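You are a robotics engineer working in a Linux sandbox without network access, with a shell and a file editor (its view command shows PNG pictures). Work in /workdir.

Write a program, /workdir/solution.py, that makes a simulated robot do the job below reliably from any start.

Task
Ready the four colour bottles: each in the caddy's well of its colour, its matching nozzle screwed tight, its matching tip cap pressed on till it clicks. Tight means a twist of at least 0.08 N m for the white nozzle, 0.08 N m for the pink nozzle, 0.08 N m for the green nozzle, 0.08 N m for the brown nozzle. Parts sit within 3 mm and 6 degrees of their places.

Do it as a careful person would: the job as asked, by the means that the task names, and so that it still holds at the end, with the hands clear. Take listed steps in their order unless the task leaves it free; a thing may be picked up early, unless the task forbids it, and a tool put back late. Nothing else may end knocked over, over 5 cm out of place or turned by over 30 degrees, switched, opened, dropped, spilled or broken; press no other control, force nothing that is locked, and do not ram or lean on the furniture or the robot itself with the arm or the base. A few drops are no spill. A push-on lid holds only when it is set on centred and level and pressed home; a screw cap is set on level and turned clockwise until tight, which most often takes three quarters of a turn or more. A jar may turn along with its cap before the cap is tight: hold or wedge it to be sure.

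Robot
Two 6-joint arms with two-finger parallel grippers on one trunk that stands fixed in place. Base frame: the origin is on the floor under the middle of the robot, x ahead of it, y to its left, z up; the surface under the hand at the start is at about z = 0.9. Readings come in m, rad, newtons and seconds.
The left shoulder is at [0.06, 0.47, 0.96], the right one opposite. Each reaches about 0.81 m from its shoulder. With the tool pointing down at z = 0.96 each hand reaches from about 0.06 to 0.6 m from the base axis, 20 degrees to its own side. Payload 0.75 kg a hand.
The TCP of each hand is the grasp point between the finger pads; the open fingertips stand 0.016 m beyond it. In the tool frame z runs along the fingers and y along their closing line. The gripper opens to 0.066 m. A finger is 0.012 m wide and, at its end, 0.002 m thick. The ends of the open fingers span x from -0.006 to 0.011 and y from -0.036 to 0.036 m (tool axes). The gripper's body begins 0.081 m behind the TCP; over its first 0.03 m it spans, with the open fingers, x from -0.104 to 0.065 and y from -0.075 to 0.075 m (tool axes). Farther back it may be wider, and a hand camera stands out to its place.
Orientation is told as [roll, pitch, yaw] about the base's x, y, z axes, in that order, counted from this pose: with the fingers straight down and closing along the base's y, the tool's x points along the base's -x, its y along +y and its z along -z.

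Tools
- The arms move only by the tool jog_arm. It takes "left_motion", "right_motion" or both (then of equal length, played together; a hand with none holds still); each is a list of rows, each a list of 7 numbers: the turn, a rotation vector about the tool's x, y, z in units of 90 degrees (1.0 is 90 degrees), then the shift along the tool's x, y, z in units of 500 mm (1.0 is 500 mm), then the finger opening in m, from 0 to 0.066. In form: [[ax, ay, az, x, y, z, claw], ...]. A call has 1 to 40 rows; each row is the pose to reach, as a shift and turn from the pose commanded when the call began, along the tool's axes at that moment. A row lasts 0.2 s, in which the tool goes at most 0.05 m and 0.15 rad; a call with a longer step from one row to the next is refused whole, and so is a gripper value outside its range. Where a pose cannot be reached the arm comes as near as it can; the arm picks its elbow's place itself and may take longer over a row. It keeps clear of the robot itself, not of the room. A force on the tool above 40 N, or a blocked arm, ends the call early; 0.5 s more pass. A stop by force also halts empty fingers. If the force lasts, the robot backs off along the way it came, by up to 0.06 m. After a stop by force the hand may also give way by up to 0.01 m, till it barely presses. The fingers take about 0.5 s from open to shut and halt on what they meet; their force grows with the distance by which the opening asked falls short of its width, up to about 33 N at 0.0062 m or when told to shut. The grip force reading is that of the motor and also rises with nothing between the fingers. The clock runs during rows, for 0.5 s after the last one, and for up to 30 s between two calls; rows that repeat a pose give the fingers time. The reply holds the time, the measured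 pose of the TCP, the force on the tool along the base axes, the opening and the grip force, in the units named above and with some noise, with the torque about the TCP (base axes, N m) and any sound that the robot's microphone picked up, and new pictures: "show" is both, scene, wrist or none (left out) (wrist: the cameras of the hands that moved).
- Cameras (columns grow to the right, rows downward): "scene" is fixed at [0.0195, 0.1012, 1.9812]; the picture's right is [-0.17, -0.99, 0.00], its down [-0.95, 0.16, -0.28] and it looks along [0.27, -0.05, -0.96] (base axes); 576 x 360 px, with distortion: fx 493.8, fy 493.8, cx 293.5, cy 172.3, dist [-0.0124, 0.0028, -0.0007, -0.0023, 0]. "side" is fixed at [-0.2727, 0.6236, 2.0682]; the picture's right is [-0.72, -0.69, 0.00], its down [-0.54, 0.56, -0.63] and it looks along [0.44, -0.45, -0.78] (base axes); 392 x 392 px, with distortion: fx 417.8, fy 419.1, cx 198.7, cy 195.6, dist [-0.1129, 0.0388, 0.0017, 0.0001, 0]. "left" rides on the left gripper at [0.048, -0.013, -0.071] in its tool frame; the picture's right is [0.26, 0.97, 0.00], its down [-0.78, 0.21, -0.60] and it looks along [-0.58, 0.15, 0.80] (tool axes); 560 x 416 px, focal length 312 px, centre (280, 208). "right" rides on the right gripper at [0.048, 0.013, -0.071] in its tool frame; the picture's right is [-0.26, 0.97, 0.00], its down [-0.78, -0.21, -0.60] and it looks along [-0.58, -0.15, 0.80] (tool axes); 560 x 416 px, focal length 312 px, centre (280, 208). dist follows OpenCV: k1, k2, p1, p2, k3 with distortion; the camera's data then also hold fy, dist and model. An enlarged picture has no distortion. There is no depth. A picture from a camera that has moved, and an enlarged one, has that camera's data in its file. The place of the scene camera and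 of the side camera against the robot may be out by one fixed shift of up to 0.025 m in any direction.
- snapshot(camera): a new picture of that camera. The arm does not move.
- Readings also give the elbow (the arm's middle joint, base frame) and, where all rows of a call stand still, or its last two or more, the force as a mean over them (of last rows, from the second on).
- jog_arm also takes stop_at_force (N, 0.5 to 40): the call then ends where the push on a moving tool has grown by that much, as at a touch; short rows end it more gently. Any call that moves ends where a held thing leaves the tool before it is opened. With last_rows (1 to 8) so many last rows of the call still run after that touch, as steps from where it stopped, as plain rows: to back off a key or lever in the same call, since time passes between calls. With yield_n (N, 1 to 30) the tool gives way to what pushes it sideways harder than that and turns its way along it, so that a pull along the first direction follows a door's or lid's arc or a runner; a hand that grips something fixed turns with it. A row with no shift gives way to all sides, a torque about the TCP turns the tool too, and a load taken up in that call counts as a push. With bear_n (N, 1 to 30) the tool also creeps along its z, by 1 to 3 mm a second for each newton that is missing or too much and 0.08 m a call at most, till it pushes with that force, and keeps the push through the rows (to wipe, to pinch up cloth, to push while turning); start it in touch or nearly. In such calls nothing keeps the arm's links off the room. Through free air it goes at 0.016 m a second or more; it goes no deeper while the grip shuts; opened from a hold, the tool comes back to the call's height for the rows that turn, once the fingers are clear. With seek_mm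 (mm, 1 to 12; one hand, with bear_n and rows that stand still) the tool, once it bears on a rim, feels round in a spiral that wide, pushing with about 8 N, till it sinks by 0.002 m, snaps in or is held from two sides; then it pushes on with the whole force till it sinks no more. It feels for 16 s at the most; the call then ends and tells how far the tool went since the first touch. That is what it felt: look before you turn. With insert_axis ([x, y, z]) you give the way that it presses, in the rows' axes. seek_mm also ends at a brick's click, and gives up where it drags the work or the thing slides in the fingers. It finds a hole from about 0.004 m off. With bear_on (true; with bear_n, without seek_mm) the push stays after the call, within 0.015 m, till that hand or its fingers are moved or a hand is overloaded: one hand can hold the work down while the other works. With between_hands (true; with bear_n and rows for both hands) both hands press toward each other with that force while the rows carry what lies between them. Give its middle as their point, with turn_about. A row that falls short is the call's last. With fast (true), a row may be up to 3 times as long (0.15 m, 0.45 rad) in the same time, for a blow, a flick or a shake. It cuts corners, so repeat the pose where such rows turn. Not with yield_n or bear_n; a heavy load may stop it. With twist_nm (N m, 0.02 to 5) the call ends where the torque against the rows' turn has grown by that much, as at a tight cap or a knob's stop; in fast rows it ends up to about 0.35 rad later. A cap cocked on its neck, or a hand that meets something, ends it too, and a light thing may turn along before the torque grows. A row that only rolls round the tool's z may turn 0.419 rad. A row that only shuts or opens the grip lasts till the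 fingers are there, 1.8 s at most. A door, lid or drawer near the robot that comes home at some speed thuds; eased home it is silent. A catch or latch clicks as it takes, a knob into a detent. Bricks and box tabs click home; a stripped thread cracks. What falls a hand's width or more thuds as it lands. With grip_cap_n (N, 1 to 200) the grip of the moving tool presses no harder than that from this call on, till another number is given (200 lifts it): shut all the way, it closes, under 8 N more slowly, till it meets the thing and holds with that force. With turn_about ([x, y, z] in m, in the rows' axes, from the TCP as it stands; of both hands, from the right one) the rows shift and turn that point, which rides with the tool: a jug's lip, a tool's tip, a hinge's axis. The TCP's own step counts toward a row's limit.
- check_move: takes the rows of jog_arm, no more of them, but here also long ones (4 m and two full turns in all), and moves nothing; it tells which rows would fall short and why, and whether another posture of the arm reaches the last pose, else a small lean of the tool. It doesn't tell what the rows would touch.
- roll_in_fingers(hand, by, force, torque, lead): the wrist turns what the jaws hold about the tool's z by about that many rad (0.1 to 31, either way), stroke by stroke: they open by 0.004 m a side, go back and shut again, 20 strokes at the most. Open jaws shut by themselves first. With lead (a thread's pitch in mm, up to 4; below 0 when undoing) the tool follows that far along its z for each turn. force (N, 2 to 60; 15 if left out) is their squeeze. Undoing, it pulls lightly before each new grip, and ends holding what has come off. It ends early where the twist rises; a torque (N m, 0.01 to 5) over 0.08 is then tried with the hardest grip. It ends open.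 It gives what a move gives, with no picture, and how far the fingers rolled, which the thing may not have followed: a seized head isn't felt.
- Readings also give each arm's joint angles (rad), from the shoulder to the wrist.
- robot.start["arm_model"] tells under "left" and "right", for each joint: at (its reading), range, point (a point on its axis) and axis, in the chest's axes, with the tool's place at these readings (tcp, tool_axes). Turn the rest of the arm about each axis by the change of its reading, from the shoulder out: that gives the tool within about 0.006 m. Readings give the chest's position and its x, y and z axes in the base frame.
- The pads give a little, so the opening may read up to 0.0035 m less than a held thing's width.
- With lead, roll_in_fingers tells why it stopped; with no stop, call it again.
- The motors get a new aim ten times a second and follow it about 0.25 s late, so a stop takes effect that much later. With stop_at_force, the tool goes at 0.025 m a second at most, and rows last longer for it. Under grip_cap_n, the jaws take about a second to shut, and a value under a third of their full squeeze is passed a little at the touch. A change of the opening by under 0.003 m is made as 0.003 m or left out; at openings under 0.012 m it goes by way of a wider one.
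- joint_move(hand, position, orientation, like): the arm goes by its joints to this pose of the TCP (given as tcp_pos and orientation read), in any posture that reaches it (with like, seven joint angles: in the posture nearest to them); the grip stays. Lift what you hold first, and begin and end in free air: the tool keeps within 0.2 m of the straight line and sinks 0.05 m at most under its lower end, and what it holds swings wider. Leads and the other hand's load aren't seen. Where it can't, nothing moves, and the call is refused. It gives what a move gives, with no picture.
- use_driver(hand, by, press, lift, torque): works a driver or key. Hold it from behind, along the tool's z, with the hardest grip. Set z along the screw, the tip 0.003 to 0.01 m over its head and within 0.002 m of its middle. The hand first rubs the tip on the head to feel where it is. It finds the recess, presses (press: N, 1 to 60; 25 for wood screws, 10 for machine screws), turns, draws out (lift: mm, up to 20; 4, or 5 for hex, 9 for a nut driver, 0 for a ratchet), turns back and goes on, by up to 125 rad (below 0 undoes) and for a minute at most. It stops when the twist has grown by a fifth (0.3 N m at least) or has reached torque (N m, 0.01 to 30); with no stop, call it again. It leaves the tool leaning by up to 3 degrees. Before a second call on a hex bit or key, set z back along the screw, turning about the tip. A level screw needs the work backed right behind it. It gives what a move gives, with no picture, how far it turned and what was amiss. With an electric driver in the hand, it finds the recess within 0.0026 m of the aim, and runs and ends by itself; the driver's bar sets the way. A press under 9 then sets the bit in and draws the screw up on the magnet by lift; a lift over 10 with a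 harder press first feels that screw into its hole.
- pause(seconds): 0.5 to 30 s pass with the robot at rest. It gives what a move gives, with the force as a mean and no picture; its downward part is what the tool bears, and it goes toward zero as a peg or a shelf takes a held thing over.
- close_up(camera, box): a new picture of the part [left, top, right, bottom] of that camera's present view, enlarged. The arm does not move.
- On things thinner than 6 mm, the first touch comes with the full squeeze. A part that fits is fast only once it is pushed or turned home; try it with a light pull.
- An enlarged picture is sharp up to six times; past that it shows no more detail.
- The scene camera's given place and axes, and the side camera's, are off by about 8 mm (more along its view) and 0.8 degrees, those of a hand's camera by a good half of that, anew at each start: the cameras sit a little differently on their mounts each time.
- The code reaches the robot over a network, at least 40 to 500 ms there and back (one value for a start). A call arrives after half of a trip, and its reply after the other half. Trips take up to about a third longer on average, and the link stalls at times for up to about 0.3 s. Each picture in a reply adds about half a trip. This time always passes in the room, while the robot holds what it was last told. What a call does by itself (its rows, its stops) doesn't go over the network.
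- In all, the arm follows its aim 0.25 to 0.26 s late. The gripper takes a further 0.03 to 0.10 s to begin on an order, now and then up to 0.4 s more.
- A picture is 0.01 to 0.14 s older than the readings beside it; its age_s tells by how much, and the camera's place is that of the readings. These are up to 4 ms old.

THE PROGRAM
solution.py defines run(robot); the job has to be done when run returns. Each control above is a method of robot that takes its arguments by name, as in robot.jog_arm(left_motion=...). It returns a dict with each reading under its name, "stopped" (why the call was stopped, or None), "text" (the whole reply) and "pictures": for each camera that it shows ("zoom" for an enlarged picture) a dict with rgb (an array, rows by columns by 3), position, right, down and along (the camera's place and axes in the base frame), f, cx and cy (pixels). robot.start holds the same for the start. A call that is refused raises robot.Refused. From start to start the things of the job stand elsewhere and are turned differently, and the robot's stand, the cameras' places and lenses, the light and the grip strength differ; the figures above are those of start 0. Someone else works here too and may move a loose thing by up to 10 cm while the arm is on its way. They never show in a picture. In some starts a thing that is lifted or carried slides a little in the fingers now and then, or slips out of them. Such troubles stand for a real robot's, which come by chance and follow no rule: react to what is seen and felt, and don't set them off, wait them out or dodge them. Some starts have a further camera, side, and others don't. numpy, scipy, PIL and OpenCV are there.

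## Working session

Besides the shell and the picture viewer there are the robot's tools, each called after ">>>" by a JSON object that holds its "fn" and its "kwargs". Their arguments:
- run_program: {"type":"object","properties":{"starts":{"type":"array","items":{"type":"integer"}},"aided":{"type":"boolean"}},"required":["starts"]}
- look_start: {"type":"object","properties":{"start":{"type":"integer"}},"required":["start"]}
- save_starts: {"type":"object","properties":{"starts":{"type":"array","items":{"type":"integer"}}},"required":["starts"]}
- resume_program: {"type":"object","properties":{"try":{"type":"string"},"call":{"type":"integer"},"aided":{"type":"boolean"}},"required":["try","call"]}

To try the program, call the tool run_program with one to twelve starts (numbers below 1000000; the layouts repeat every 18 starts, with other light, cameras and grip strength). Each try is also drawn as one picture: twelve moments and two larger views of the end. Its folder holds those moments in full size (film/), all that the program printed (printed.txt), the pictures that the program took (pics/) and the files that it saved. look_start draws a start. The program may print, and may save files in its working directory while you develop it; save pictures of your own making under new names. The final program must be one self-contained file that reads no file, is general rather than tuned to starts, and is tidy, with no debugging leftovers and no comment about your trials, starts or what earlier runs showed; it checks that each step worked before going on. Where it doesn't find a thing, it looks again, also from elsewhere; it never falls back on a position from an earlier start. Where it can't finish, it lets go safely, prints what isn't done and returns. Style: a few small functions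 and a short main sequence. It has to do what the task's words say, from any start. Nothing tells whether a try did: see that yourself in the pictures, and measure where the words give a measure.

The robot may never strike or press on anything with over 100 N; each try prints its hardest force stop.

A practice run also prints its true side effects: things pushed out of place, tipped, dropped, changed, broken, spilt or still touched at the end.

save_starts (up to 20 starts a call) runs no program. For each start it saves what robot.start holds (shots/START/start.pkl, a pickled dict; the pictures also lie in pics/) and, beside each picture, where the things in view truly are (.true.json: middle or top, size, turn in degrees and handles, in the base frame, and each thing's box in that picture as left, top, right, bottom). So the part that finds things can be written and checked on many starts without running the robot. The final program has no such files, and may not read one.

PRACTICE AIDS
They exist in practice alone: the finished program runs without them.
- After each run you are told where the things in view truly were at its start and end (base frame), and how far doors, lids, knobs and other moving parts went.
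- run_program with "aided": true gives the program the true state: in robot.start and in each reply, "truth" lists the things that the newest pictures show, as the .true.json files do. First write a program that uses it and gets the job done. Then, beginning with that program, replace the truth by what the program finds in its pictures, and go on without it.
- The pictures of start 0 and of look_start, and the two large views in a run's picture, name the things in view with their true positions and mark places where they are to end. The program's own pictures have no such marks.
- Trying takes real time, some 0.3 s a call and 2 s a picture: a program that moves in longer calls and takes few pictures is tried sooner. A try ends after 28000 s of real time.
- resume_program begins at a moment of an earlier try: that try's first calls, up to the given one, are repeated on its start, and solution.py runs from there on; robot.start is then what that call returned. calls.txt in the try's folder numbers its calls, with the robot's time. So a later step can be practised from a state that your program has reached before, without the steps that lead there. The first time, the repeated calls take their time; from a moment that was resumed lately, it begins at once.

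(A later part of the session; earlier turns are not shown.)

>>> {"fn": "run_program", "kwargs": {"starts": [136,137,138,139,140,141,142,143,144,145,146,147], "aided": false}}

```text
start 136: the program ran to its end; ended at 1687 s after 697 calls; force stops 0; side effects: none; picture: runs/060_start136/film.png
truly, at the start (base frame, m): colour caddy middle [0.424, -0.042, 0.921], turned -92.0 degrees; white squeeze bottle middle [0.45, 0.19, 0.967], turned -100.0 degrees; pink squeeze bottle middle [0.36, 0.19, 0.967], turned -92.0 degrees; green squeeze bottle middle [0.365, 0.266, 0.967], turned 54.0 degrees; brown squeeze bottle middle [0.439, 0.257, 0.967], turned 107.0 degrees; white nozzle middle [0.372, -0.357, 0.923], turned 89.0 degrees; pink nozzle middle [0.326, -0.299, 0.923], turned 142.0 degrees; green nozzle middle [0.497, -0.333, 0.915], turned -131.0 degrees; brown nozzle middle [0.437, -0.31, 0.93], turned -90.0 degrees; white tip cap middle [0.396, -0.293, 0.914], turned -35.0 degrees; pink tip cap middle [0.297, -0.386, 0.906], turned -28.0 degrees; green tip cap middle [0.541, -0.277, 0.906], turned -111.0 degrees; brown tip cap middle [0.408, -0.359, 0.914], turned 81.0 degrees; nozzle board middle [0.405, -0.335, 0.907], turned -90.0 degrees; digital scale tare button middle [0.594, 0.43, 0.919], slid to -0.0 (shut 0.0, open 0.002); bottle board middle [0.405, 0.235, 0.904], turned -90.0 degrees
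truly, at the end (base frame, m): colour caddy middle [0.423, -0.042, 0.921], turned -92.0 degrees; white squeeze bottle middle [0.435, 0.06, 0.971], turned -141.0 degrees; pink squeeze bottle middle [0.432, -0.008, 0.971], turned -95.0 degrees; green squeeze bottle middle [0.429, -0.076, 0.971], turned 69.0 degrees; brown squeeze bottle middle [0.426, -0.145, 0.971], turned 140.0 degrees; white nozzle middle [0.435, 0.06, 1.041], turned 11.0 degrees; pink nozzle middle [0.432, -0.008, 1.041], turned 18.0 degrees; green nozzle middle [0.429, -0.076, 1.041], turned 16.0 degrees; brown nozzle middle [0.426, -0.145, 1.041], turned -99.0 degrees; white tip cap middle [0.435, 0.06, 1.062], turned -130.0 degrees; pink tip cap middle [0.432, -0.008, 1.062], turned -176.0 degrees; green tip cap middle [0.429, -0.076, 1.062], turned -159.0 degrees; brown tip cap middle [0.426, -0.145, 1.062], turned -101.0 degrees; nozzle board middle [0.4, -0.335, 0.907], turned -90.0 degrees; nozzle cap middle [0.604, -0.582, 1.061], turned -70.0 degrees; bottle board middle [0.405, 0.235, 0.904], turned -90.0 degrees
truly, parts that move: digital scale tare button slides from 0 (shut) to 2 (open) mm: -0 at the start, -0 to -0 on the way, -0 at the end
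All four bottles are ready.

start 137: the program ran to its end; ended at 1518 s after 711 calls; force stops 0; side effects: none; picture: runs/060_start137/film.png
truly, at the start (base frame, m): colour caddy middle [0.396, 0.075, 0.921], turned -88.0 degrees; white squeeze bottle middle [0.4, 0.29, 0.967], turned -100.0 degrees; pink squeeze bottle middle [0.31, 0.29, 0.967], turned -92.0 degrees; green squeeze bottle middle [0.31, 0.38, 0.967], turned -84.0 degrees; brown squeeze bottle middle [0.4, 0.38, 0.967], turned -76.0 degrees; white nozzle middle [0.395, -0.26, 0.93], turned -90.0 degrees; pink nozzle middle [0.509, -0.383, 0.915], turned 179.0 degrees; green nozzle middle [0.513, -0.229, 0.915], turned -82.0 degrees; brown nozzle middle [0.387, -0.21, 0.93], turned -90.0 degrees; white tip cap middle [0.315, -0.21, 0.917], turned -90.0 degrees; pink tip cap middle [0.277, 0.021, 0.906], turned 106.0 degrees; green tip cap middle [0.28, -0.426, 0.906], turned 12.0 degrees; brown tip cap middle [0.315, -0.26, 0.917], turned -90.0 degrees; nozzle board middle [0.355, -0.235, 0.907], turned -90.0 degrees; colour bottle leaflet middle [0.576, 0.053, 1.033], turned -91.0 degrees; bottle board middle [0.355, 0.335, 0.904], turned -90.0 degrees
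truly, at the end (base frame, m): colour caddy middle [0.395, 0.075, 0.921], turned -88.0 degrees; white squeeze bottle middle [0.399, 0.177, 0.971], turned 32.0 degrees; pink squeeze bottle middle [0.401, 0.109, 0.971], turned -53.0 degrees; green squeeze bottle middle [0.403, 0.041, 0.971], turned 27.0 degrees; brown squeeze bottle middle [0.405, -0.027, 0.971], turned -82.0 degrees; white nozzle middle [0.399, 0.177, 1.041], turned -31.0 degrees; pink nozzle middle [0.401, 0.109, 1.041], turned 50.0 degrees; green nozzle middle [0.403, 0.041, 1.041], turned 77.0 degrees; brown nozzle middle [0.405, -0.027, 1.041], turned 162.0 degrees; white tip cap middle [0.399, 0.177, 1.062], turned -36.0 degrees; pink tip cap middle [0.401, 0.109, 1.062], turned -162.0 degrees; green tip cap middle [0.403, 0.041, 1.062], turned -162.0 degrees; brown tip cap middle [0.405, -0.027, 1.062], turned -161.0 degrees; nozzle cap middle [0.554, -0.482, 1.061], turned -70.0 degrees; bottle board middle [0.355, 0.335, 0.904], turned -90.0 degrees; titanium dioxide bottle middle [0.554, -0.482, 0.975], turned -70.0 degrees
truly, parts that move: digital scale tare button slides from 0 (shut) to 2 (open) mm: -0 at the start, -0 to -0 on the way, -0 at the end
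All four bottles are ready.

start 138: the program ran to its end; ended at 1807 s after 800 calls; force stops 0; side effects: none; picture: runs/060_start138/film.png
truly, at the start (base frame, m): colour caddy middle [0.493, 0.004, 0.921], turned -97.0 degrees; white squeeze bottle middle [0.5, 0.24, 0.967], turned -100.0 degrees; pink squeeze bottle middle [0.41, 0.24, 0.967], turned -92.0 degrees; green squeeze bottle middle [0.41, 0.33, 0.967], turned -84.0 degrees; brown squeeze bottle middle [0.481, 0.313, 0.967], turned -158.0 degrees; white nozzle middle [0.495, -0.31, 0.93], turned -90.0 degrees; pink nozzle middle [0.496, -0.211, 0.923], turned -140.0 degrees; green nozzle middle [0.522, -0.501, 0.915], turned 23.0 degrees; brown nozzle middle [0.487, -0.26, 0.93], turned -90.0 degrees; white tip cap middle [0.415, -0.26, 0.917], turned -90.0 degrees; pink tip cap middle [0.385, 0.156, 0.906], turned 150.0 degrees; green tip cap middle [0.577, -0.41, 0.906], turned -105.0 degrees; brown tip cap middle [0.44, -0.311, 0.914], turned 62.0 degrees; nozzle board middle [0.455, -0.285, 0.907], turned -90.0 degrees; bottle board middle [0.455, 0.285, 0.904], turned -90.0 degrees; colour bottle leaflet middle [0.686, -0.013, 1.033], turned -91.0 degrees
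truly, at the end (base frame, m): colour caddy middle [0.493, 0.004, 0.921], turned -97.0 degrees; white squeeze bottle middle [0.512, 0.105, 0.971], turned -118.0 degrees; pink squeeze bottle middle [0.504, 0.037, 0.971], turned 96.0 degrees; green squeeze bottle middle [0.495, -0.03, 0.971], turned -85.0 degrees; brown squeeze bottle middle [0.486, -0.098, 0.971], turned -126.0 degrees; white nozzle middle [0.512, 0.105, 1.041], turned 137.0 degrees; pink nozzle middle [0.504, 0.037, 1.041], turned -110.0 degrees; green nozzle middle [0.495, -0.03, 1.041], turned -17.0 degrees; brown nozzle middle [0.486, -0.098, 1.041], turned 36.0 degrees; white tip cap middle [0.512, 0.105, 1.062], turned -63.0 degrees; pink tip cap middle [0.504, 0.037, 1.062], turned -180.0 degrees; green tip cap middle [0.495, -0.03, 1.062], turned 180.0 degrees; brown tip cap middle [0.486, -0.098, 1.062], turned 156.0 degrees; bottle board middle [0.455, 0.285, 0.904], turned -90.0 degrees; nozzle board middle [0.454, -0.285, 0.907], turned -90.0 degrees; nozzle cap middle [0.654, -0.532, 1.061], turned -70.0 degrees
truly, parts that move: digital scale tare button slides from 0 (shut) to 2 (open) mm: -0 at the start, -0 to -0 on the way, -0 at the end
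the pink nozzle is not tight yet
All four bottles are ready.

start 139: the program ran to its end; ended at 1787 s after 723 calls; force stops 0; side effects: none; picture: runs/060_start139/film.png
truly, at the start (base frame, m): colour caddy middle [0.392, 0.061, 0.921], turned -114.0 degrees; white squeeze bottle middle [0.43, 0.286, 0.967], turned -140.0 degrees; pink squeeze bottle middle [0.355, 0.288, 0.967], turned -94.0 degrees; green squeeze bottle middle [0.359, 0.378, 0.967], turned -86.0 degrees; brown squeeze bottle middle [0.449, 0.375, 0.967], turned -78.0 degrees; white nozzle middle [0.411, -0.256, 0.923], turned 180.0 degrees; pink nozzle middle [0.558, -0.39, 0.915], turned 48.0 degrees; green nozzle middle [0.537, -0.262, 0.915], turned 120.0 degrees; brown nozzle middle [0.437, -0.21, 0.93], turned -90.0 degrees; white tip cap middle [0.374, -0.19, 0.914], turned -173.0 degrees; pink tip cap middle [0.479, -0.225, 0.914], turned -37.0 degrees; green tip cap middle [0.333, -0.279, 0.914], turned 5.0 degrees; brown tip cap middle [0.371, -0.239, 0.914], turned -25.0 degrees; nozzle board middle [0.405, -0.235, 0.907], turned -90.0 degrees; bottle board middle [0.402, 0.332, 0.904], turned -92.0 degrees; colour bottle leaflet middle [0.631, 0.03, 1.033], turned -90.0 degrees
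truly, at the end (base frame, m): colour caddy middle [0.391, 0.061, 0.921], turned -114.0 degrees; white squeeze bottle middle [0.438, 0.152, 0.971], turned -153.0 degrees; pink squeeze bottle middle [0.411, 0.089, 0.971], turned -121.0 degrees; green squeeze bottle middle [0.384, 0.027, 0.971], turned -161.0 degrees; brown squeeze bottle middle [0.355, -0.035, 0.971], turned -152.0 degrees; white nozzle middle [0.438, 0.152, 1.041], turned -52.0 degrees; pink nozzle middle [0.411, 0.089, 1.041], turned -25.0 degrees; green nozzle middle [0.384, 0.027, 1.041], turned -33.0 degrees; brown nozzle middle [0.355, -0.035, 1.041], turned -170.0 degrees; white tip cap middle [0.438, 0.152, 1.062], turned 167.0 degrees; pink tip cap middle [0.411, 0.089, 1.062], turned -155.0 degrees; green tip cap middle [0.384, 0.027, 1.062], turned -169.0 degrees; brown tip cap middle [0.355, -0.035, 1.062], turned -65.0 degrees; bottle board middle [0.402, 0.332, 0.904], turned -92.0 degrees; nozzle cap middle [0.604, -0.482, 1.061], turned -70.0 degrees; nozzle board middle [0.405, -0.235, 0.907], turned -90.0 degrees
truly, parts that move: digital scale tare button slides from 0 (shut) to 2 (open) mm: -0 at the start, -0 to -0 on the way, -0 at the end
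All four bottles are ready.

start 140: the program ran to its end; ended at 1688 s after 686 calls; force stops 0; side effects: none; picture: runs/060_start140/film.png
truly, at the start (base frame, m): colour caddy middle [0.348, -0.09, 0.921], turned -86.0 degrees; white squeeze bottle middle [0.38, 0.159, 0.967], turned -84.0 degrees; pink squeeze bottle middle [0.31, 0.14, 0.967], turned -92.0 degrees; green squeeze bottle middle [0.31, 0.23, 0.967], turned -84.0 degrees; brown squeeze bottle middle [0.4, 0.23, 0.967], turned -76.0 degrees; white nozzle middle [0.341, -0.439, 0.923], turned -115.0 degrees; pink nozzle middle [0.428, -0.307, 0.923], turned -173.0 degrees; green nozzle middle [0.276, -0.417, 0.911], turned -16.0 degrees; brown nozzle middle [0.403, -0.37, 0.93], turned -93.0 degrees; white tip cap middle [0.329, -0.355, 0.914], turned -102.0 degrees; pink tip cap middle [0.266, -0.172, 0.906], turned 180.0 degrees; green tip cap middle [0.34, -0.493, 0.914], turned -133.0 degrees; brown tip cap middle [0.366, -0.364, 0.914], turned 176.0 degrees; nozzle board middle [0.37, -0.394, 0.907], turned -93.0 degrees; digital scale tare button middle [0.544, 0.38, 0.919], slid to -0.0 (shut 0.0, open 0.002); bottle board middle [0.355, 0.185, 0.904], turned -90.0 degrees
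truly, at the end (base frame, m): colour caddy middle [0.348, -0.091, 0.921], turned -86.0 degrees; white squeeze bottle middle [0.348, 0.012, 0.971], turned 84.0 degrees; pink squeeze bottle middle [0.352, -0.057, 0.971], turned -114.0 degrees; green squeeze bottle middle [0.357, -0.125, 0.971], turned -41.0 degrees; brown squeeze bottle middle [0.361, -0.193, 0.971], turned -67.0 degrees; white nozzle middle [0.348, 0.012, 1.041], turned -144.0 degrees; pink nozzle middle [0.352, -0.057, 1.041], turned -7.0 degrees; green nozzle middle [0.357, -0.125, 1.041], turned 109.0 degrees; brown nozzle middle [0.361, -0.193, 1.041], turned -71.0 degrees; white tip cap middle [0.348, 0.012, 1.062], turned 167.0 degrees; pink tip cap middle [0.352, -0.057, 1.062], turned 167.0 degrees; green tip cap middle [0.357, -0.125, 1.062], turned 161.0 degrees; brown tip cap middle [0.361, -0.193, 1.062], turned -90.0 degrees; nozzle board middle [0.371, -0.393, 0.907], turned -93.0 degrees; nozzle cap middle [0.554, -0.632, 1.061], turned -70.0 degrees; digital scale tare button middle [0.544, 0.38, 0.919], slid to -0.0 (shut 0.0, open 0.002)
truly, parts that move: digital scale tare button slides from 0 (shut) to 2 (open) mm: -0 at the start, -0 to -0 on the way, -0 at the end
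the left arm was stopped in row 4 (left hand): the held thing left the tool; the commanded pose is now the measured one
the white nozzle is not tight yet
All four bottles are ready.

start 141: the program ran to its end; ended at 1597 s after 748 calls; force stops 0; side effects: none; picture: runs/060_start141/film.png
truly, at the start (base frame, m): colour caddy middle [0.397, 0.111, 0.921], turned -88.0 degrees; white squeeze bottle middle [0.4, 0.34, 0.967], turned -100.0 degrees; pink squeeze bottle middle [0.31, 0.34, 0.967], turned -92.0 degrees; green squeeze bottle middle [0.31, 0.43, 0.967], turned -84.0 degrees; brown squeeze bottle middle [0.4, 0.43, 0.967], turned -76.0 degrees; white nozzle middle [0.395, -0.21, 0.93], turned -90.0 degrees; pink nozzle middle [0.39, -0.352, 0.911], turned 21.0 degrees; green nozzle middle [0.474, -0.201, 0.915], turned -68.0 degrees; brown nozzle middle [0.387, -0.16, 0.93], turned -90.0 degrees; white tip cap middle [0.315, -0.172, 0.914], turned 90.0 degrees; pink tip cap middle [0.301, 0.057, 0.906], turned 58.0 degrees; green tip cap middle [0.299, -0.033, 0.906], turned -35.0 degrees; brown tip cap middle [0.349, -0.224, 0.914], turned 74.0 degrees; nozzle board middle [0.355, -0.185, 0.907], turned -90.0 degrees; colour bottle leaflet middle [0.577, 0.089, 1.033], turned -85.0 degrees; bottle board middle [0.355, 0.385, 0.904], turned -90.0 degrees
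truly, at the end (base frame, m): colour caddy middle [0.396, 0.11, 0.921], turned -89.0 degrees; white squeeze bottle middle [0.401, 0.212, 0.971], turned 165.0 degrees; pink squeeze bottle middle [0.402, 0.144, 0.971], turned 29.0 degrees; green squeeze bottle middle [0.405, 0.077, 0.971], turned 180.0 degrees; brown squeeze bottle middle [0.406, 0.009, 0.971], turned -150.0 degrees; white nozzle middle [0.401, 0.212, 1.041], turned -25.0 degrees; pink nozzle middle [0.402, 0.144, 1.041], turned 151.0 degrees; green nozzle middle [0.405, 0.077, 1.041], turned -62.0 degrees; brown nozzle middle [0.406, 0.009, 1.041], turned 157.0 degrees; white tip cap middle [0.401, 0.212, 1.062], turned 84.0 degrees; pink tip cap middle [0.402, 0.144, 1.062], turned -161.0 degrees; green tip cap middle [0.405, 0.077, 1.062], turned -165.0 degrees; brown tip cap middle [0.406, 0.009, 1.062], turned -77.0 degrees; bottle board middle [0.355, 0.385, 0.904], turned -90.0 degrees; nozzle cap middle [0.554, -0.432, 1.061], turned -70.0 degrees; titanium dioxide bottle middle [0.554, -0.432, 0.975], turned -70.0 degrees
truly, parts that move: digital scale tare button slides from 0 (shut) to 2 (open) mm: -0 at the start, -0 to -0 on the way, -0 at the end
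the right arm cannot reach [0.385 0.21  1.093]
All four bottles are ready.

start 142: the program ran to its end; ended at 1398 s after 707 calls; force stops 0; side effects: none; picture: runs/060_start142/film.png
truly, at the start (base frame, m): colour caddy middle [0.375, 0.003, 0.921], turned -104.0 degrees; white squeeze bottle middle [0.399, 0.243, 0.967], turned -98.0 degrees; pink squeeze bottle middle [0.309, 0.24, 0.967], turned -90.0 degrees; green squeeze bottle middle [0.305, 0.33, 0.967], turned -82.0 degrees; brown squeeze bottle middle [0.395, 0.333, 0.967], turned -74.0 degrees; white nozzle middle [0.401, -0.309, 0.93], turned -89.0 degrees; pink nozzle middle [0.246, -0.269, 0.915], turned -22.0 degrees; green nozzle middle [0.363, -0.497, 0.915], turned -142.0 degrees; brown nozzle middle [0.393, -0.259, 0.93], turned -89.0 degrees; white tip cap middle [0.321, -0.26, 0.917], turned -89.0 degrees; pink tip cap middle [0.532, -0.314, 0.906], turned 105.0 degrees; green tip cap middle [0.249, -0.188, 0.907], turned 56.0 degrees; brown tip cap middle [0.321, -0.31, 0.917], turned -89.0 degrees; nozzle board middle [0.361, -0.284, 0.907], turned -89.0 degrees; digital scale tare button middle [0.544, 0.48, 0.919], slid to -0.0 (shut 0.0, open 0.002); bottle board middle [0.352, 0.286, 0.904], turned -88.0 degrees
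truly, at the end (base frame, m): colour caddy middle [0.374, 0.003, 0.921], turned -104.0 degrees; white squeeze bottle middle [0.405, 0.1, 0.971], turned -152.0 degrees; pink squeeze bottle middle [0.389, 0.034, 0.971], turned -101.0 degrees; green squeeze bottle middle [0.372, -0.031, 0.971], turned -178.0 degrees; brown squeeze bottle middle [0.357, -0.098, 0.971], turned -22.0 degrees; white nozzle middle [0.405, 0.1, 1.041], turned 25.0 degrees; pink nozzle middle [0.389, 0.034, 1.041], turned 4.0 degrees; green nozzle middle [0.372, -0.031, 1.041], turned -7.0 degrees; brown nozzle middle [0.357, -0.098, 1.041], turned -37.0 degrees; white tip cap middle [0.405, 0.1, 1.062], turned -141.0 degrees; pink tip cap middle [0.389, 0.034, 1.062], turned 179.0 degrees; green tip cap middle [0.372, -0.031, 1.062], turned 40.0 degrees; brown tip cap middle [0.357, -0.098, 1.062], turned 0.0 degrees; nozzle cap middle [0.554, -0.532, 1.061], turned -70.0 degrees; bottle board middle [0.352, 0.286, 0.904], turned -88.0 degrees; nozzle board middle [0.359, -0.285, 0.907], turned -89.0 degrees
truly, parts that move: digital scale tare button slides from 0 (shut) to 2 (open) mm: -0 at the start, -0 to -0 on the way, -0 at the end
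All four bottles are ready.

start 143: the program ran to its end; ended at 1630 s after 703 calls; force stops 0; side effects: none; picture: runs/060_start143/film.png
truly, at the start (base frame, m): colour caddy middle [0.395, 0.032, 0.921], turned -91.0 degrees; white squeeze bottle middle [0.4, 0.29, 0.967], turned -100.0 degrees; pink squeeze bottle middle [0.31, 0.29, 0.967], turned -92.0 degrees; green squeeze bottle middle [0.31, 0.38, 0.967], turned -84.0 degrees; brown squeeze bottle middle [0.4, 0.38, 0.967], turned -76.0 degrees; white nozzle middle [0.395, -0.26, 0.93], turned -90.0 degrees; pink nozzle middle [0.273, -0.228, 0.923], turned 170.0 degrees; green nozzle middle [0.297, 0.003, 0.915], turned -21.0 degrees; brown nozzle middle [0.387, -0.21, 0.93], turned -90.0 degrees; white tip cap middle [0.35, -0.254, 0.914], turned -25.0 degrees; pink tip cap middle [0.416, -0.385, 0.906], turned 23.0 degrees; green tip cap middle [0.262, -0.049, 0.906], turned -135.0 degrees; brown tip cap middle [0.315, -0.26, 0.917], turned -90.0 degrees; nozzle board middle [0.355, -0.235, 0.907], turned -90.0 degrees; colour bottle leaflet middle [0.573, 0.041, 1.033], turned -87.0 degrees; bottle board middle [0.355, 0.335, 0.904], turned -90.0 degrees
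truly, at the end (base frame, m): colour caddy middle [0.395, 0.031, 0.921], turned -91.0 degrees; white squeeze bottle middle [0.404, 0.133, 0.971], turned -113.0 degrees; pink squeeze bottle middle [0.402, 0.066, 0.971], turned 85.0 degrees; green squeeze bottle middle [0.401, -0.002, 0.971], turned -86.0 degrees; brown squeeze bottle middle [0.4, -0.071, 0.971], turned -90.0 degrees; white nozzle middle [0.404, 0.133, 1.041], turned 109.0 degrees; pink nozzle middle [0.402, 0.066, 1.041], turned -148.0 degrees; green nozzle middle [0.401, -0.002, 1.041], turned -43.0 degrees; brown nozzle middle [0.4, -0.071, 1.041], turned 143.0 degrees; white tip cap middle [0.404, 0.133, 1.062], turned -69.0 degrees; pink tip cap middle [0.402, 0.066, 1.062], turned -164.0 degrees; green tip cap middle [0.401, -0.002, 1.062], turned -179.0 degrees; brown tip cap middle [0.4, -0.071, 1.062], turned -79.0 degrees; nozzle cap middle [0.554, -0.482, 1.061], turned -70.0 degrees; bottle board middle [0.355, 0.335, 0.904], turned -90.0 degrees; titanium dioxide bottle middle [0.554, -0.482, 0.975], turned -70.0 degrees
truly, parts that move: digital scale tare button slides from 0 (shut) to 2 (open) mm: -0 at the start, -0 to -0 on the way, -0 at the end
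the white tip cap is no longer where it was
All four bottles are ready.

start 144: the program ran to its end; ended at 1503 s after 687 calls; force stops 0; side effects: none; picture: runs/060_start144/film.png
truly, at the start (base frame, m): colour caddy middle [0.389, -0.008, 0.921], turned -96.0 degrees; white squeeze bottle middle [0.4, 0.24, 0.967], turned -100.0 degrees; pink squeeze bottle middle [0.31, 0.24, 0.967], turned -92.0 degrees; green squeeze bottle middle [0.33, 0.321, 0.967], turned -7.0 degrees; brown squeeze bottle middle [0.4, 0.33, 0.967], turned -76.0 degrees; white nozzle middle [0.395, -0.31, 0.93], turned -90.0 degrees; pink nozzle middle [0.247, -0.298, 0.911], turned -168.0 degrees; green nozzle middle [0.324, -0.461, 0.915], turned 114.0 degrees; brown nozzle middle [0.387, -0.26, 0.93], turned -90.0 degrees; white tip cap middle [0.343, -0.282, 0.914], turned -55.0 degrees; pink tip cap middle [0.265, -0.093, 0.906], turned 117.0 degrees; green tip cap middle [0.478, -0.271, 0.906], turned 74.0 degrees; brown tip cap middle [0.315, -0.31, 0.917], turned -90.0 degrees; nozzle board middle [0.355, -0.285, 0.907], turned -90.0 degrees; colour bottle leaflet middle [0.585, 0.013, 1.033], turned -89.0 degrees; bottle board middle [0.355, 0.285, 0.904], turned -90.0 degrees
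truly, at the end (base frame, m): colour caddy middle [0.388, -0.008, 0.921], turned -96.0 degrees; white squeeze bottle middle [0.406, 0.093, 0.971], turned -100.0 degrees; pink squeeze bottle middle [0.399, 0.026, 0.971], turned -166.0 degrees; green squeeze bottle middle [0.392, -0.042, 0.971], turned 8.0 degrees; brown squeeze bottle middle [0.385, -0.11, 0.971], turned -85.0 degrees; white nozzle middle [0.406, 0.093, 1.041], turned -146.0 degrees; pink nozzle middle [0.399, 0.026, 1.041], turned 2.0 degrees; green nozzle middle [0.392, -0.042, 1.041], turned 12.0 degrees; brown nozzle middle [0.385, -0.11, 1.041], turned 16.0 degrees; white tip cap middle [0.406, 0.093, 1.062], turned -175.0 degrees; pink tip cap middle [0.399, 0.026, 1.062], turned -178.0 degrees; green tip cap middle [0.392, -0.042, 1.062], turned 167.0 degrees; brown tip cap middle [0.385, -0.11, 1.062], turned -69.0 degrees; nozzle cap middle [0.554, -0.532, 1.061], turned -70.0 degrees; nozzle board middle [0.354, -0.286, 0.907], turned -90.0 degrees; bottle board middle [0.355, 0.285, 0.904], turned -90.0 degrees
truly, parts that move: digital scale tare button slides from 0 (shut) to 2 (open) mm: -0 at the start, -0 to -0 on the way, -0 at the end
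All four bottles are ready.

start 145: the program ran to its end; ended at 1562 s after 707 calls; force stops 0; side effects: none; picture: runs/060_start145/film.png
truly, at the start (base frame, m): colour caddy middle [0.39, 0.0, 0.921], turned -90.0 degrees; white squeeze bottle middle [0.398, 0.238, 0.967], turned -103.0 degrees; pink squeeze bottle middle [0.308, 0.243, 0.967], turned -95.0 degrees; green squeeze bottle middle [0.309, 0.309, 0.967], turned -20.0 degrees; brown squeeze bottle middle [0.389, 0.331, 0.967], turned -70.0 degrees; white nozzle middle [0.398, -0.322, 0.93], turned -82.0 degrees; pink nozzle middle [0.382, -0.192, 0.923], turned -56.0 degrees; green nozzle middle [0.284, 0.09, 0.915], turned 98.0 degrees; brown nozzle middle [0.384, -0.273, 0.93], turned -82.0 degrees; white tip cap middle [0.348, -0.278, 0.914], turned -75.0 degrees; pink tip cap middle [0.316, -0.021, 0.906], turned -9.0 degrees; green tip cap middle [0.293, -0.151, 0.906], turned 123.0 degrees; brown tip cap middle [0.288, -0.322, 0.915], turned 49.0 degrees; nozzle board middle [0.355, -0.302, 0.907], turned -82.0 degrees; bottle board middle [0.355, 0.286, 0.904], turned -93.0 degrees; colour bottle leaflet middle [0.578, -0.007, 1.033], turned -86.0 degrees
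truly, at the end (base frame, m): colour caddy middle [0.39, -0.001, 0.921], turned -90.0 degrees; white squeeze bottle middle [0.397, 0.102, 0.971], turned -117.0 degrees; pink squeeze bottle middle [0.397, 0.034, 0.971], turned -136.0 degrees; green squeeze bottle middle [0.396, -0.034, 0.971], turned 14.0 degrees; brown squeeze bottle middle [0.397, -0.102, 0.971], turned -74.0 degrees; white nozzle middle [0.397, 0.102, 1.041], turned 167.0 degrees; pink nozzle middle [0.397, 0.034, 1.041], turned -28.0 degrees; green nozzle middle [0.396, -0.034, 1.041], turned -24.0 degrees; brown nozzle middle [0.397, -0.102, 1.041], turned 163.0 degrees; white tip cap middle [0.397, 0.102, 1.062], turned -176.0 degrees; pink tip cap middle [0.397, 0.034, 1.062], turned -164.0 degrees; green tip cap middle [0.396, -0.034, 1.062], turned 165.0 degrees; brown tip cap middle [0.397, -0.102, 1.062], turned 134.0 degrees; nozzle cap middle [0.554, -0.532, 1.061], turned -70.0 degrees; nozzle board middle [0.355, -0.302, 0.907], turned -82.0 degrees; bottle board middle [0.355, 0.286, 0.904], turned -93.0 degrees
truly, parts that move: digital scale tare button slides from 0 (shut) to 2 (open) mm: -0 at the start, -0 to -0 on the way, -0 at the end
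All four bottles are ready.

start 146: the program ran to its end; ended at 1737 s after 694 calls; force stops 0; side effects: none; picture: runs/060_start146/film.png
truly, at the start (base frame, m): colour caddy middle [0.361, 0.068, 0.921], turned 87.0 degrees; white squeeze bottle middle [0.4, 0.29, 0.967], turned -100.0 degrees; pink squeeze bottle middle [0.31, 0.29, 0.967], turned -92.0 degrees; green squeeze bottle middle [0.31, 0.38, 0.967], turned -84.0 degrees; brown squeeze bottle middle [0.4, 0.38, 0.967], turned -76.0 degrees; white nozzle middle [0.395, -0.26, 0.93], turned -90.0 degrees; pink nozzle middle [0.506, -0.206, 0.915], turned 105.0 degrees; green nozzle middle [0.261, 0.009, 0.915], turned -166.0 degrees; brown nozzle middle [0.387, -0.21, 0.93], turned -90.0 degrees; white tip cap middle [0.36, -0.27, 0.914], turned -124.0 degrees; pink tip cap middle [0.257, -0.383, 0.906], turned -121.0 degrees; green tip cap middle [0.471, -0.31, 0.906], turned 132.0 degrees; brown tip cap middle [0.316, -0.242, 0.914], turned -138.0 degrees; nozzle board middle [0.355, -0.235, 0.907], turned -90.0 degrees; colour bottle leaflet middle [0.578, 0.054, 1.033], turned -93.0 degrees; bottle board middle [0.355, 0.335, 0.904], turned -90.0 degrees
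truly, at the end (base frame, m): colour caddy middle [0.361, 0.069, 0.921], turned 87.0 degrees; white squeeze bottle middle [0.348, -0.032, 0.971], turned 176.0 degrees; pink squeeze bottle middle [0.352, 0.036, 0.971], turned -132.0 degrees; green squeeze bottle middle [0.355, 0.104, 0.971], turned 69.0 degrees; brown squeeze bottle middle [0.359, 0.172, 0.971], turned -119.0 degrees; white nozzle middle [0.348, -0.032, 1.041], turned 72.0 degrees; pink nozzle middle [0.352, 0.036, 1.041], turned 26.0 degrees; green nozzle middle [0.355, 0.104, 1.041], turned -14.0 degrees; brown nozzle middle [0.359, 0.172, 1.041], turned -178.0 degrees; white tip cap middle [0.348, -0.032, 1.062], turned -85.0 degrees; pink tip cap middle [0.352, 0.036, 1.062], turned -149.0 degrees; green tip cap middle [0.355, 0.104, 1.062], turned -149.0 degrees; brown tip cap middle [0.359, 0.172, 1.062], turned -161.0 degrees; nozzle cap middle [0.554, -0.482, 1.061], turned -70.0 degrees; bottle board middle [0.355, 0.335, 0.904], turned -90.0 degrees; titanium dioxide bottle middle [0.554, -0.482, 0.975], turned -70.0 degrees
truly, parts that move: digital scale tare button slides from 0 (shut) to 2 (open) mm: -0 at the start, -0 to -0 on the way, -0 at the end
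All four bottles are ready.

start 147: the program ran to its end; ended at 1413 s after 690 calls; force stops 0; side effects: none; picture: runs/060_start147/film.png
truly, at the start (base frame, m): colour caddy middle [0.408, -0.085, 0.921], turned -93.0 degrees; white squeeze bottle middle [0.4, 0.14, 0.967], turned -100.0 degrees; pink squeeze bottle middle [0.31, 0.14, 0.967], turned -92.0 degrees; green squeeze bottle middle [0.31, 0.23, 0.967], turned -84.0 degrees; brown squeeze bottle middle [0.4, 0.23, 0.967], turned -76.0 degrees; white nozzle middle [0.384, -0.42, 0.93], turned -89.0 degrees; pink nozzle middle [0.487, -0.391, 0.915], turned -178.0 degrees; green nozzle middle [0.286, -0.179, 0.915], turned -122.0 degrees; brown nozzle middle [0.376, -0.37, 0.93], turned -89.0 degrees; white tip cap middle [0.336, -0.366, 0.914], turned 92.0 degrees; pink tip cap middle [0.298, -0.106, 0.906], turned 144.0 degrees; green tip cap middle [0.42, -0.616, 0.906], turned -5.0 degrees; brown tip cap middle [0.331, -0.429, 0.914], turned 33.0 degrees; nozzle board middle [0.344, -0.395, 0.907], turned -89.0 degrees; digital scale tare button middle [0.544, 0.38, 0.919], slid to -0.0 (shut 0.0, open 0.002); colour bottle leaflet middle [0.575, -0.1, 1.033], turned -90.0 degrees
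truly, at the end (base frame, m): colour caddy middle [0.408, -0.086, 0.921], turned -93.0 degrees; white squeeze bottle middle [0.42, 0.016, 0.971], turned -169.0 degrees; pink squeeze bottle middle [0.417, -0.051, 0.971], turned -48.0 degrees; green squeeze bottle middle [0.412, -0.119, 0.971], turned -60.0 degrees; brown squeeze bottle middle [0.409, -0.187, 0.971], turned -60.0 degrees; white nozzle middle [0.42, 0.016, 1.041], turned 176.0 degrees; pink nozzle middle [0.417, -0.051, 1.041], turned 2.0 degrees; green nozzle middle [0.412, -0.119, 1.041], turned -18.0 degrees; brown nozzle middle [0.409, -0.187, 1.041], turned 118.0 degrees; white tip cap middle [0.42, 0.016, 1.062], turned -172.0 degrees; pink tip cap middle [0.417, -0.051, 1.062], turned 165.0 degrees; green tip cap middle [0.412, -0.119, 1.062], turned 166.0 degrees; brown tip cap middle [0.409, -0.187, 1.062], turned -102.0 degrees; nozzle board middle [0.344, -0.395, 0.907], turned -89.0 degrees; nozzle cap middle [0.554, -0.632, 1.061], turned -70.0 degrees; titanium dioxide bottle middle [0.554, -0.632, 0.975], turned -70.0 degrees
truly, parts that move: digital scale tare button slides from 0 (shut) to 2 (open) mm: -0 at the start, -0 to -0 on the way, -0 at the end
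All four bottles are ready.
```

```bash
cd /workdir && cmp solution.py old/solution_060.py && echo same; python3 dev/lint.py solution.py; ls runs/060_start140 runs/060_start140/film; for s in 136 137 138 139 140 141 142 143 144 145 146 147; do echo "== $s"; cat runs/060_start$s/printed.txt; done; head -5 runs/060_start140/calls.txt | cut -c1-300; grep -n "left the tool" runs/060_start140/calls.txt | cut -c1-400
```

```text
same
unused globals []
runs/060_start140:
calls.txt
film
film.png
pics
printed.txt
solution.py

runs/060_start140/film:
00_0s.png
01_53s.png
02_110s.png
03_157s.png
04_253s.png
05_392s.png
06_621s.png
07_810s.png
08_999s.png
09_1167s.png
10_1440s.png
11_1688s.png
== 136
All four bottles are ready.
== 137
All four bottles are ready.
== 138
the pink nozzle is not tight yet
All four bottles are ready.
== 139
All four bottles are ready.
== 140
the left arm was stopped in row 4 (left hand): the held thing left the tool; the commanded pose is now the measured one
the white nozzle is not tight yet
All four bottles are ready.
== 141
the right arm cannot reach [0.385 0.21  1.093]
All four bottles are ready.
== 142
All four bottles are ready.
== 143
the white tip cap is no longer where it was
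All four bottles are ready.
== 144
All four bottles are ready.
== 145
All four bottles are ready.
== 146
All four bottles are ready.
== 147
All four bottles are ready.
1 3.6 s jog_arm
2 5.1 s jog_arm
3 6.9 s jog_arm
4 9.0 s jog_arm
5 10.6 s jog_arm
```

View /workdir/runs/060_start140/film.png

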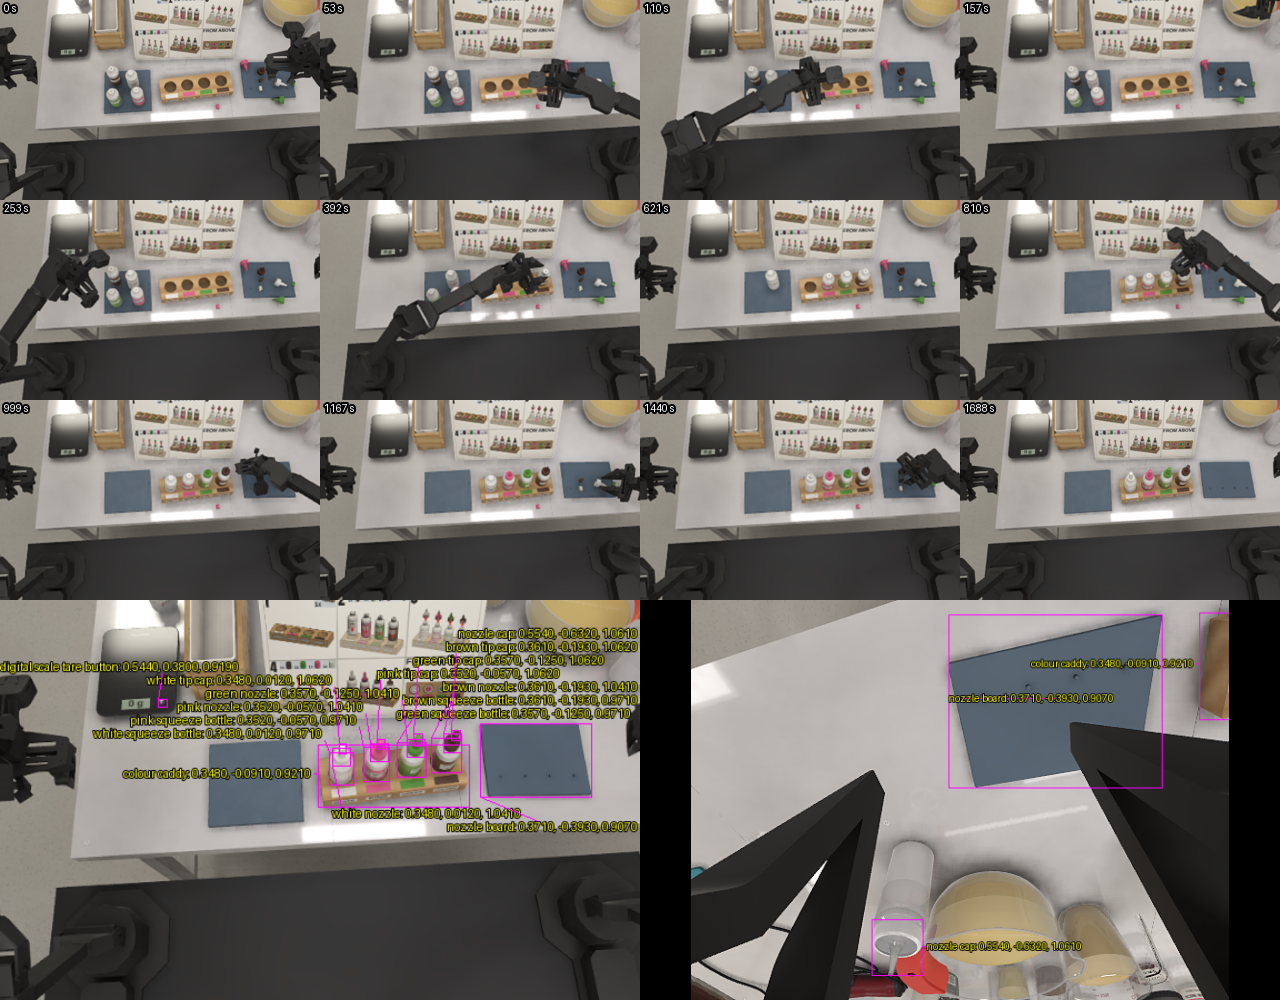

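View /workdir/runs/060_start146/film.png

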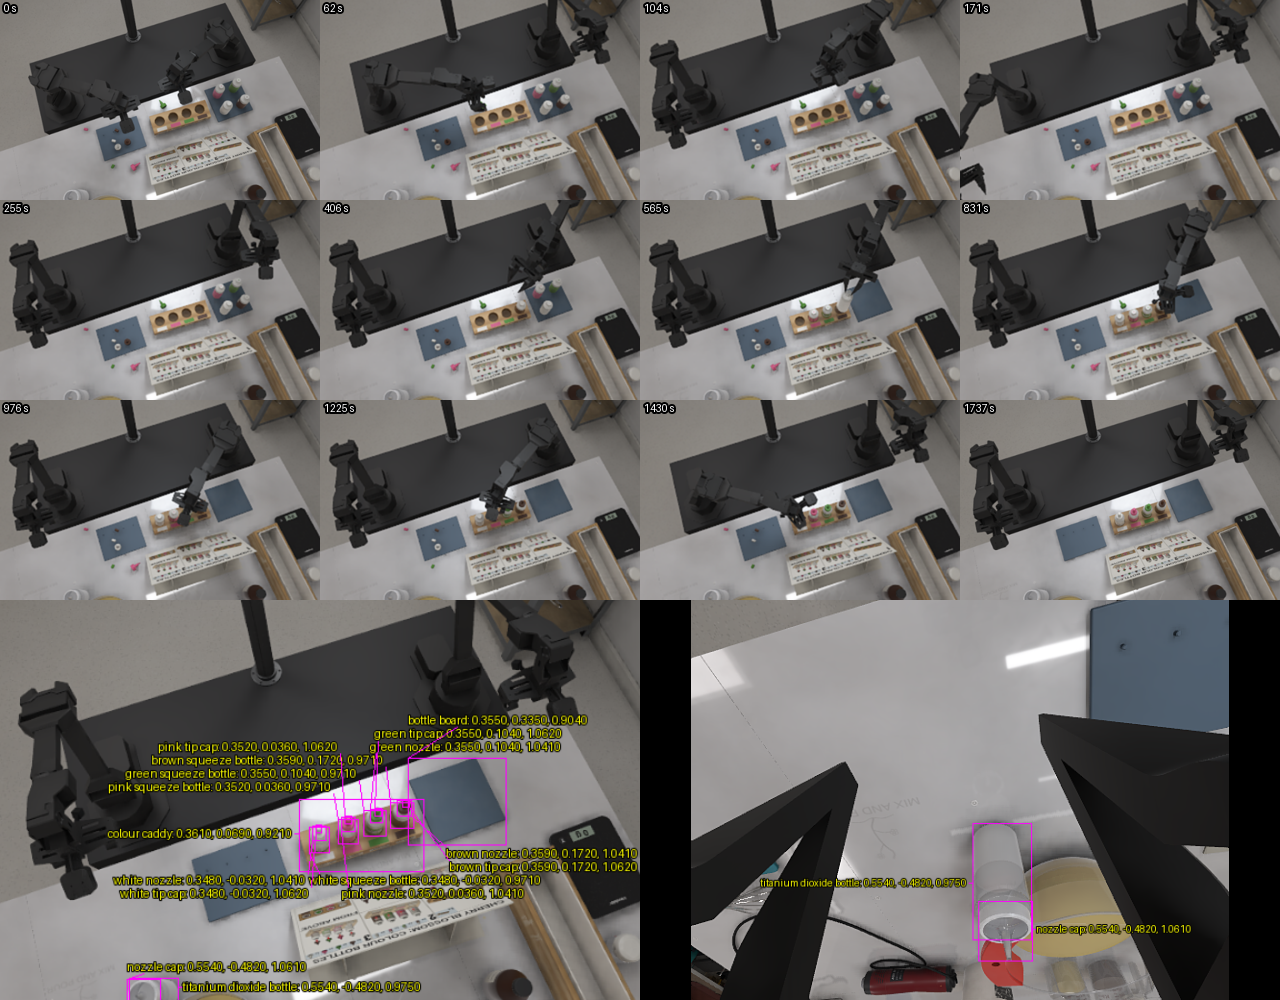

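```bash
cd /workdir && ls runs/060_start140/pics | grep png | tr '\n' ' '; echo; sed -n '60,200p' runs/060_start140/calls.txt | tr '\n' ';' | cut -c1-3500; echo; echo; ls runs/060_start143/pics | grep png | tr '\n' ' '; ls runs/060_start143/film
```

```text
000_left.png 000_right.png 000_scene.png 000_side.png 002_right.png 004_right.png 006_left.png 008_left.png 012_right.png 015_right.png 017_right.png 022_right.png 025_right.png 031_right.png 034_right.png 036_right.png 043_left.png 046_left.png 050_left.png 053_left.png 059_left.png 062_left.png 064_left.png 071_right.png 073_right.png 076_right.png 078_right.png 081_right.png 083_right.png 086_right.png 088_right.png 093_left.png 096_left.png 098_left.png 102_left.png 105_left.png 110_zoom.png 114_zoom.png 119_zoom.png 122_zoom.png 126_zoom.png 128_zoom.png 130_zoom.png 134_zoom.png 136_zoom.png 138_zoom.png 141_zoom.png 143_zoom.png 145_zoom.png 148_zoom.png 150_zoom.png 152_zoom.png 156_right.png 161_zoom.png 167_zoom.png 173_zoom.png 190_zoom.png 195_right.png 200_zoom.png 213_right.png 217_zoom.png 220_zoom.png 226_zoom.png 232_zoom.png 244_zoom.png 250_right.png 255_zoom.png 262_zoom.png 265_zoom.png 276_zoom.png 281_right.png 286_zoom.png 292_zoom.png 295_zoom.png 306_zoom.png 310_zoom.png 316_zoom.png 321_zoom.png 323_zoom.png 329_zoom.png 332_zoom.png 376_zoom.png 379_zoom.png 385_zoom.png 391_zoom.png 393_zoom.png 399_zoom.png 403_zoom.png 446_zoom.png 450_zoom.png 457_zoom.png 463_zoom.png 465_zoom.png 471_zoom.png 476_zoom.png 517_zoom.png 521_zoom.png 529_zoom.png 534_zoom.png 536_zoom.png 543_zoom.png 548_zoom.png 613_zoom.png 616_zoom.png 635_zoom.png 639_zoom.png 647_zoom.png 652_zoom.png 654_zoom.png 666_zoom.png 673_zoom.png 679_zoom.png 681_zoom.png 693_zoom.png 699_zoom.png 703_zoom.png 705_zoom.png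 721_zoom.png 729_zoom.png 734_zoom.png 736_zoom.png 
60 163.0 s jog_arm;61 163.4 s snapshot;62 168.2 s jog_arm;63 168.6 s snapshot;64 172.4 s jog_arm;65 172.9 s snapshot;66 177.9 s jog_arm;67 183.1 s jog_arm;68 185.2 s jog_arm;69 185.6 s snapshot;70 188.7 s jog_arm;71 189.1 s snapshot;72 192.4 s jog_arm;73 192.8 s snapshot;74 198.2 s jog_arm;75 200.0 s jog_arm;76 200.4 s snapshot;77 205.8 s jog_arm;78 206.9 s jog_arm;79 207.4 s snapshot;80 213.7 s jog_arm;81 215.1 s jog_arm;82 217.8 s jog_arm;83 218.2 s close_up;84 224.1 s jog_arm;85 225.9 s jog_arm;86 226.3 s close_up;87 232.0 s jog_arm;88 234.4 s jog_arm;89 238.4 s jog_arm;90 238.8 s close_up;91 243.8 s jog_arm;92 246.2 s jog_arm;93 246.6 s close_up;94 249.6 s jog_arm;95 253.4 s jog_arm;96 253.9 s close_up;97 257.6 s jog_arm;98 258.1 s close_up;99 261.3 s jog_arm;100 261.8 s close_up;101 267.9 s jog_arm;102 270.7 s jog_arm;103 271.2 s close_up;104 275.8 s jog_arm;105 276.2 s close_up;106 281.8 s jog_arm;107 282.2 s close_up;108 286.8 s jog_arm;109 287.2 s close_up;110 290.4 s jog_arm;111 290.8 s close_up;112 292.9 s jog_arm;113 293.4 s close_up;114 297.2 s jog_arm;115 297.6 s close_up;116 303.9 s jog_arm;117 304.3 s close_up;118 308.7 s jog_arm;119 309.1 s close_up;120 315.4 s jog_arm;121 316.6 s jog_arm;122 317.0 s snapshot;123 326.2 s jog_arm;124 328.4 s jog_arm;125 333.7 s jog_arm;126 334.1 s close_up;127 336.5 s jog_arm;128 338.7 s jog_arm;129 340.5 s jog_arm;130 342.0 s jog_arm;131 343.6 s jog_arm;132 344.0 s close_up;133 351.3 s jog_arm;134 356.4 s jog_arm;135 361.6 s jog_arm;136 366.5 s jog_arm;137 367.0 s close_up;138 369.4 s jog_arm;139 371.6 s jog_arm;140 373.7 s jog_arm;141 375.9 s jog_arm;142 378.0 s jog_arm;143 380.2 s jog_arm;144 382.4 s jog_arm;145 384.3 s jog_arm;146 386.5 s jog_arm;147 387.6 s jog_arm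;148 388.8 s jog_arm;149 390.1 s jog_arm;150 391.7 s jog_arm;151 393.5 s jog_arm;152 393.9 s close_up;153 399.5 s jog_arm;154 404.4 s jog_arm;155 409.6 s jog_arm;156 410.7 s jog_arm;157 411.2 s snapshot;158 420.2 s jog_arm;159 421.4 s jog_arm;160 426.4 s jog_arm;161 426.8 s close_up;162 429.2 s jog_arm;163 431.4 s jog_arm;164 433.2 s jog_arm;165 434.8 s jog_arm;166 436.7 s jog_arm;167 438.1 s jog_arm;168 439.7 s jog_arm;169 441.4 s jog_arm;170 446.3 s jog_arm;171 451.6 s jog_arm;172 452.7 s jog_arm;173 453.2 s snapshot;174 459.6 s jog_arm;175 460.7 s jog_arm;176 464.5 s jog_arm;177 464.9 s close_up;178 472.9 s jog_arm;179 473.3 s close_up;180 475.7 s jog_arm;181 477.9 s jog_arm;182 479.6 s jog_arm;183 481.1 s jog_arm;184 482.9 s jog_arm;185 483.3 s close_up;186 490.2 s jog_arm;187 495.4 s jog_arm;188 500.5 s jog_arm;189 502.5 s jog_arm;190 502.9 s close_up;191 505.4 s jog_arm;192 507.6 s jog_arm;193 509.7 s jog_arm;194 511.8 s jog_arm;195 514.0 s jog_arm;196 516.0 s jog_arm;197 518.1 s jog_arm;198 519.2 s jog_arm;199 520.6 s jog_arm;200 522.1 s jog_arm;


000_left.png 000_right.png 000_scene.png 000_side.png 007_right.png 008_right.png 011_left.png 012_left.png 015_left.png 016_left.png 022_right.png 025_right.png 028_right.png 032_right.png 035_right.png 041_right.png 044_right.png 046_right.png 053_left.png 056_left.png 060_left.png 063_left.png 068_left.png 071_left.png 074_left.png 080_right.png 083_right.png 085_right.png 087_right.png 090_right.png 092_right.png 094_right.png 097_right.png 103_left.png 105_left.png 107_left.png 111_left.png 114_left.png 119_zoom.png 123_zoom.png 125_zoom.png 127_zoom.png 129_zoom.png 132_zoom.png 135_zoom.png 140_zoom.png 146_zoom.png 148_zoom.png 151_zoom.png 153_zoom.png 155_zoom.png 157_zoom.png 160_zoom.png 162_zoom.png 166_left.png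 170_zoom.png 176_zoom.png 182_zoom.png 198_zoom.png 200_left.png 203_zoom.png 212_zoom.png 218_zoom.png 227_zoom.png 229_left.png 233_zoom.png 239_zoom.png 243_zoom.png 254_zoom.png 257_left.png 259_zoom.png 266_zoom.png 269_zoom.png 282_zoom.png 287_zoom.png 295_zoom.png 298_zoom.png 300_zoom.png 307_zoom.png 309_zoom.png 361_zoom.png 363_zoom.png 369_zoom.png 373_zoom.png 375_zoom.png 386_zoom.png 391_zoom.png 450_zoom.png 455_zoom.png 461_zoom.png 467_zoom.png 469_zoom.png 475_zoom.png 480_zoom.png 545_zoom.png 550_zoom.png 557_zoom.png 561_zoom.png 573_zoom.png 579_zoom.png 582_zoom.png 584_zoom.png 594_zoom.png 599_zoom.png 638_zoom.png 642_zoom.png 648_zoom.png 651_zoom.png 653_zoom.png 671_zoom.png 677_zoom.png 681_zoom.png 683_zoom.png 699_zoom.png 705_zoom.png 710_zoom.png 712_zoom.png 729_zoom.png 731_zoom.png 733_right.png 735_zoom.png 739_zoom.png 745_zoom.png 751_zoom.png 753_zoom.png 00_0s.png
01_51s.png
02_91s.png
03_149s.png
04_253s.png
05_405s.png
06_559s.png
07_773s.png
08_960s.png
09_1189s.png
10_1390s.png
11_1630s.png
```

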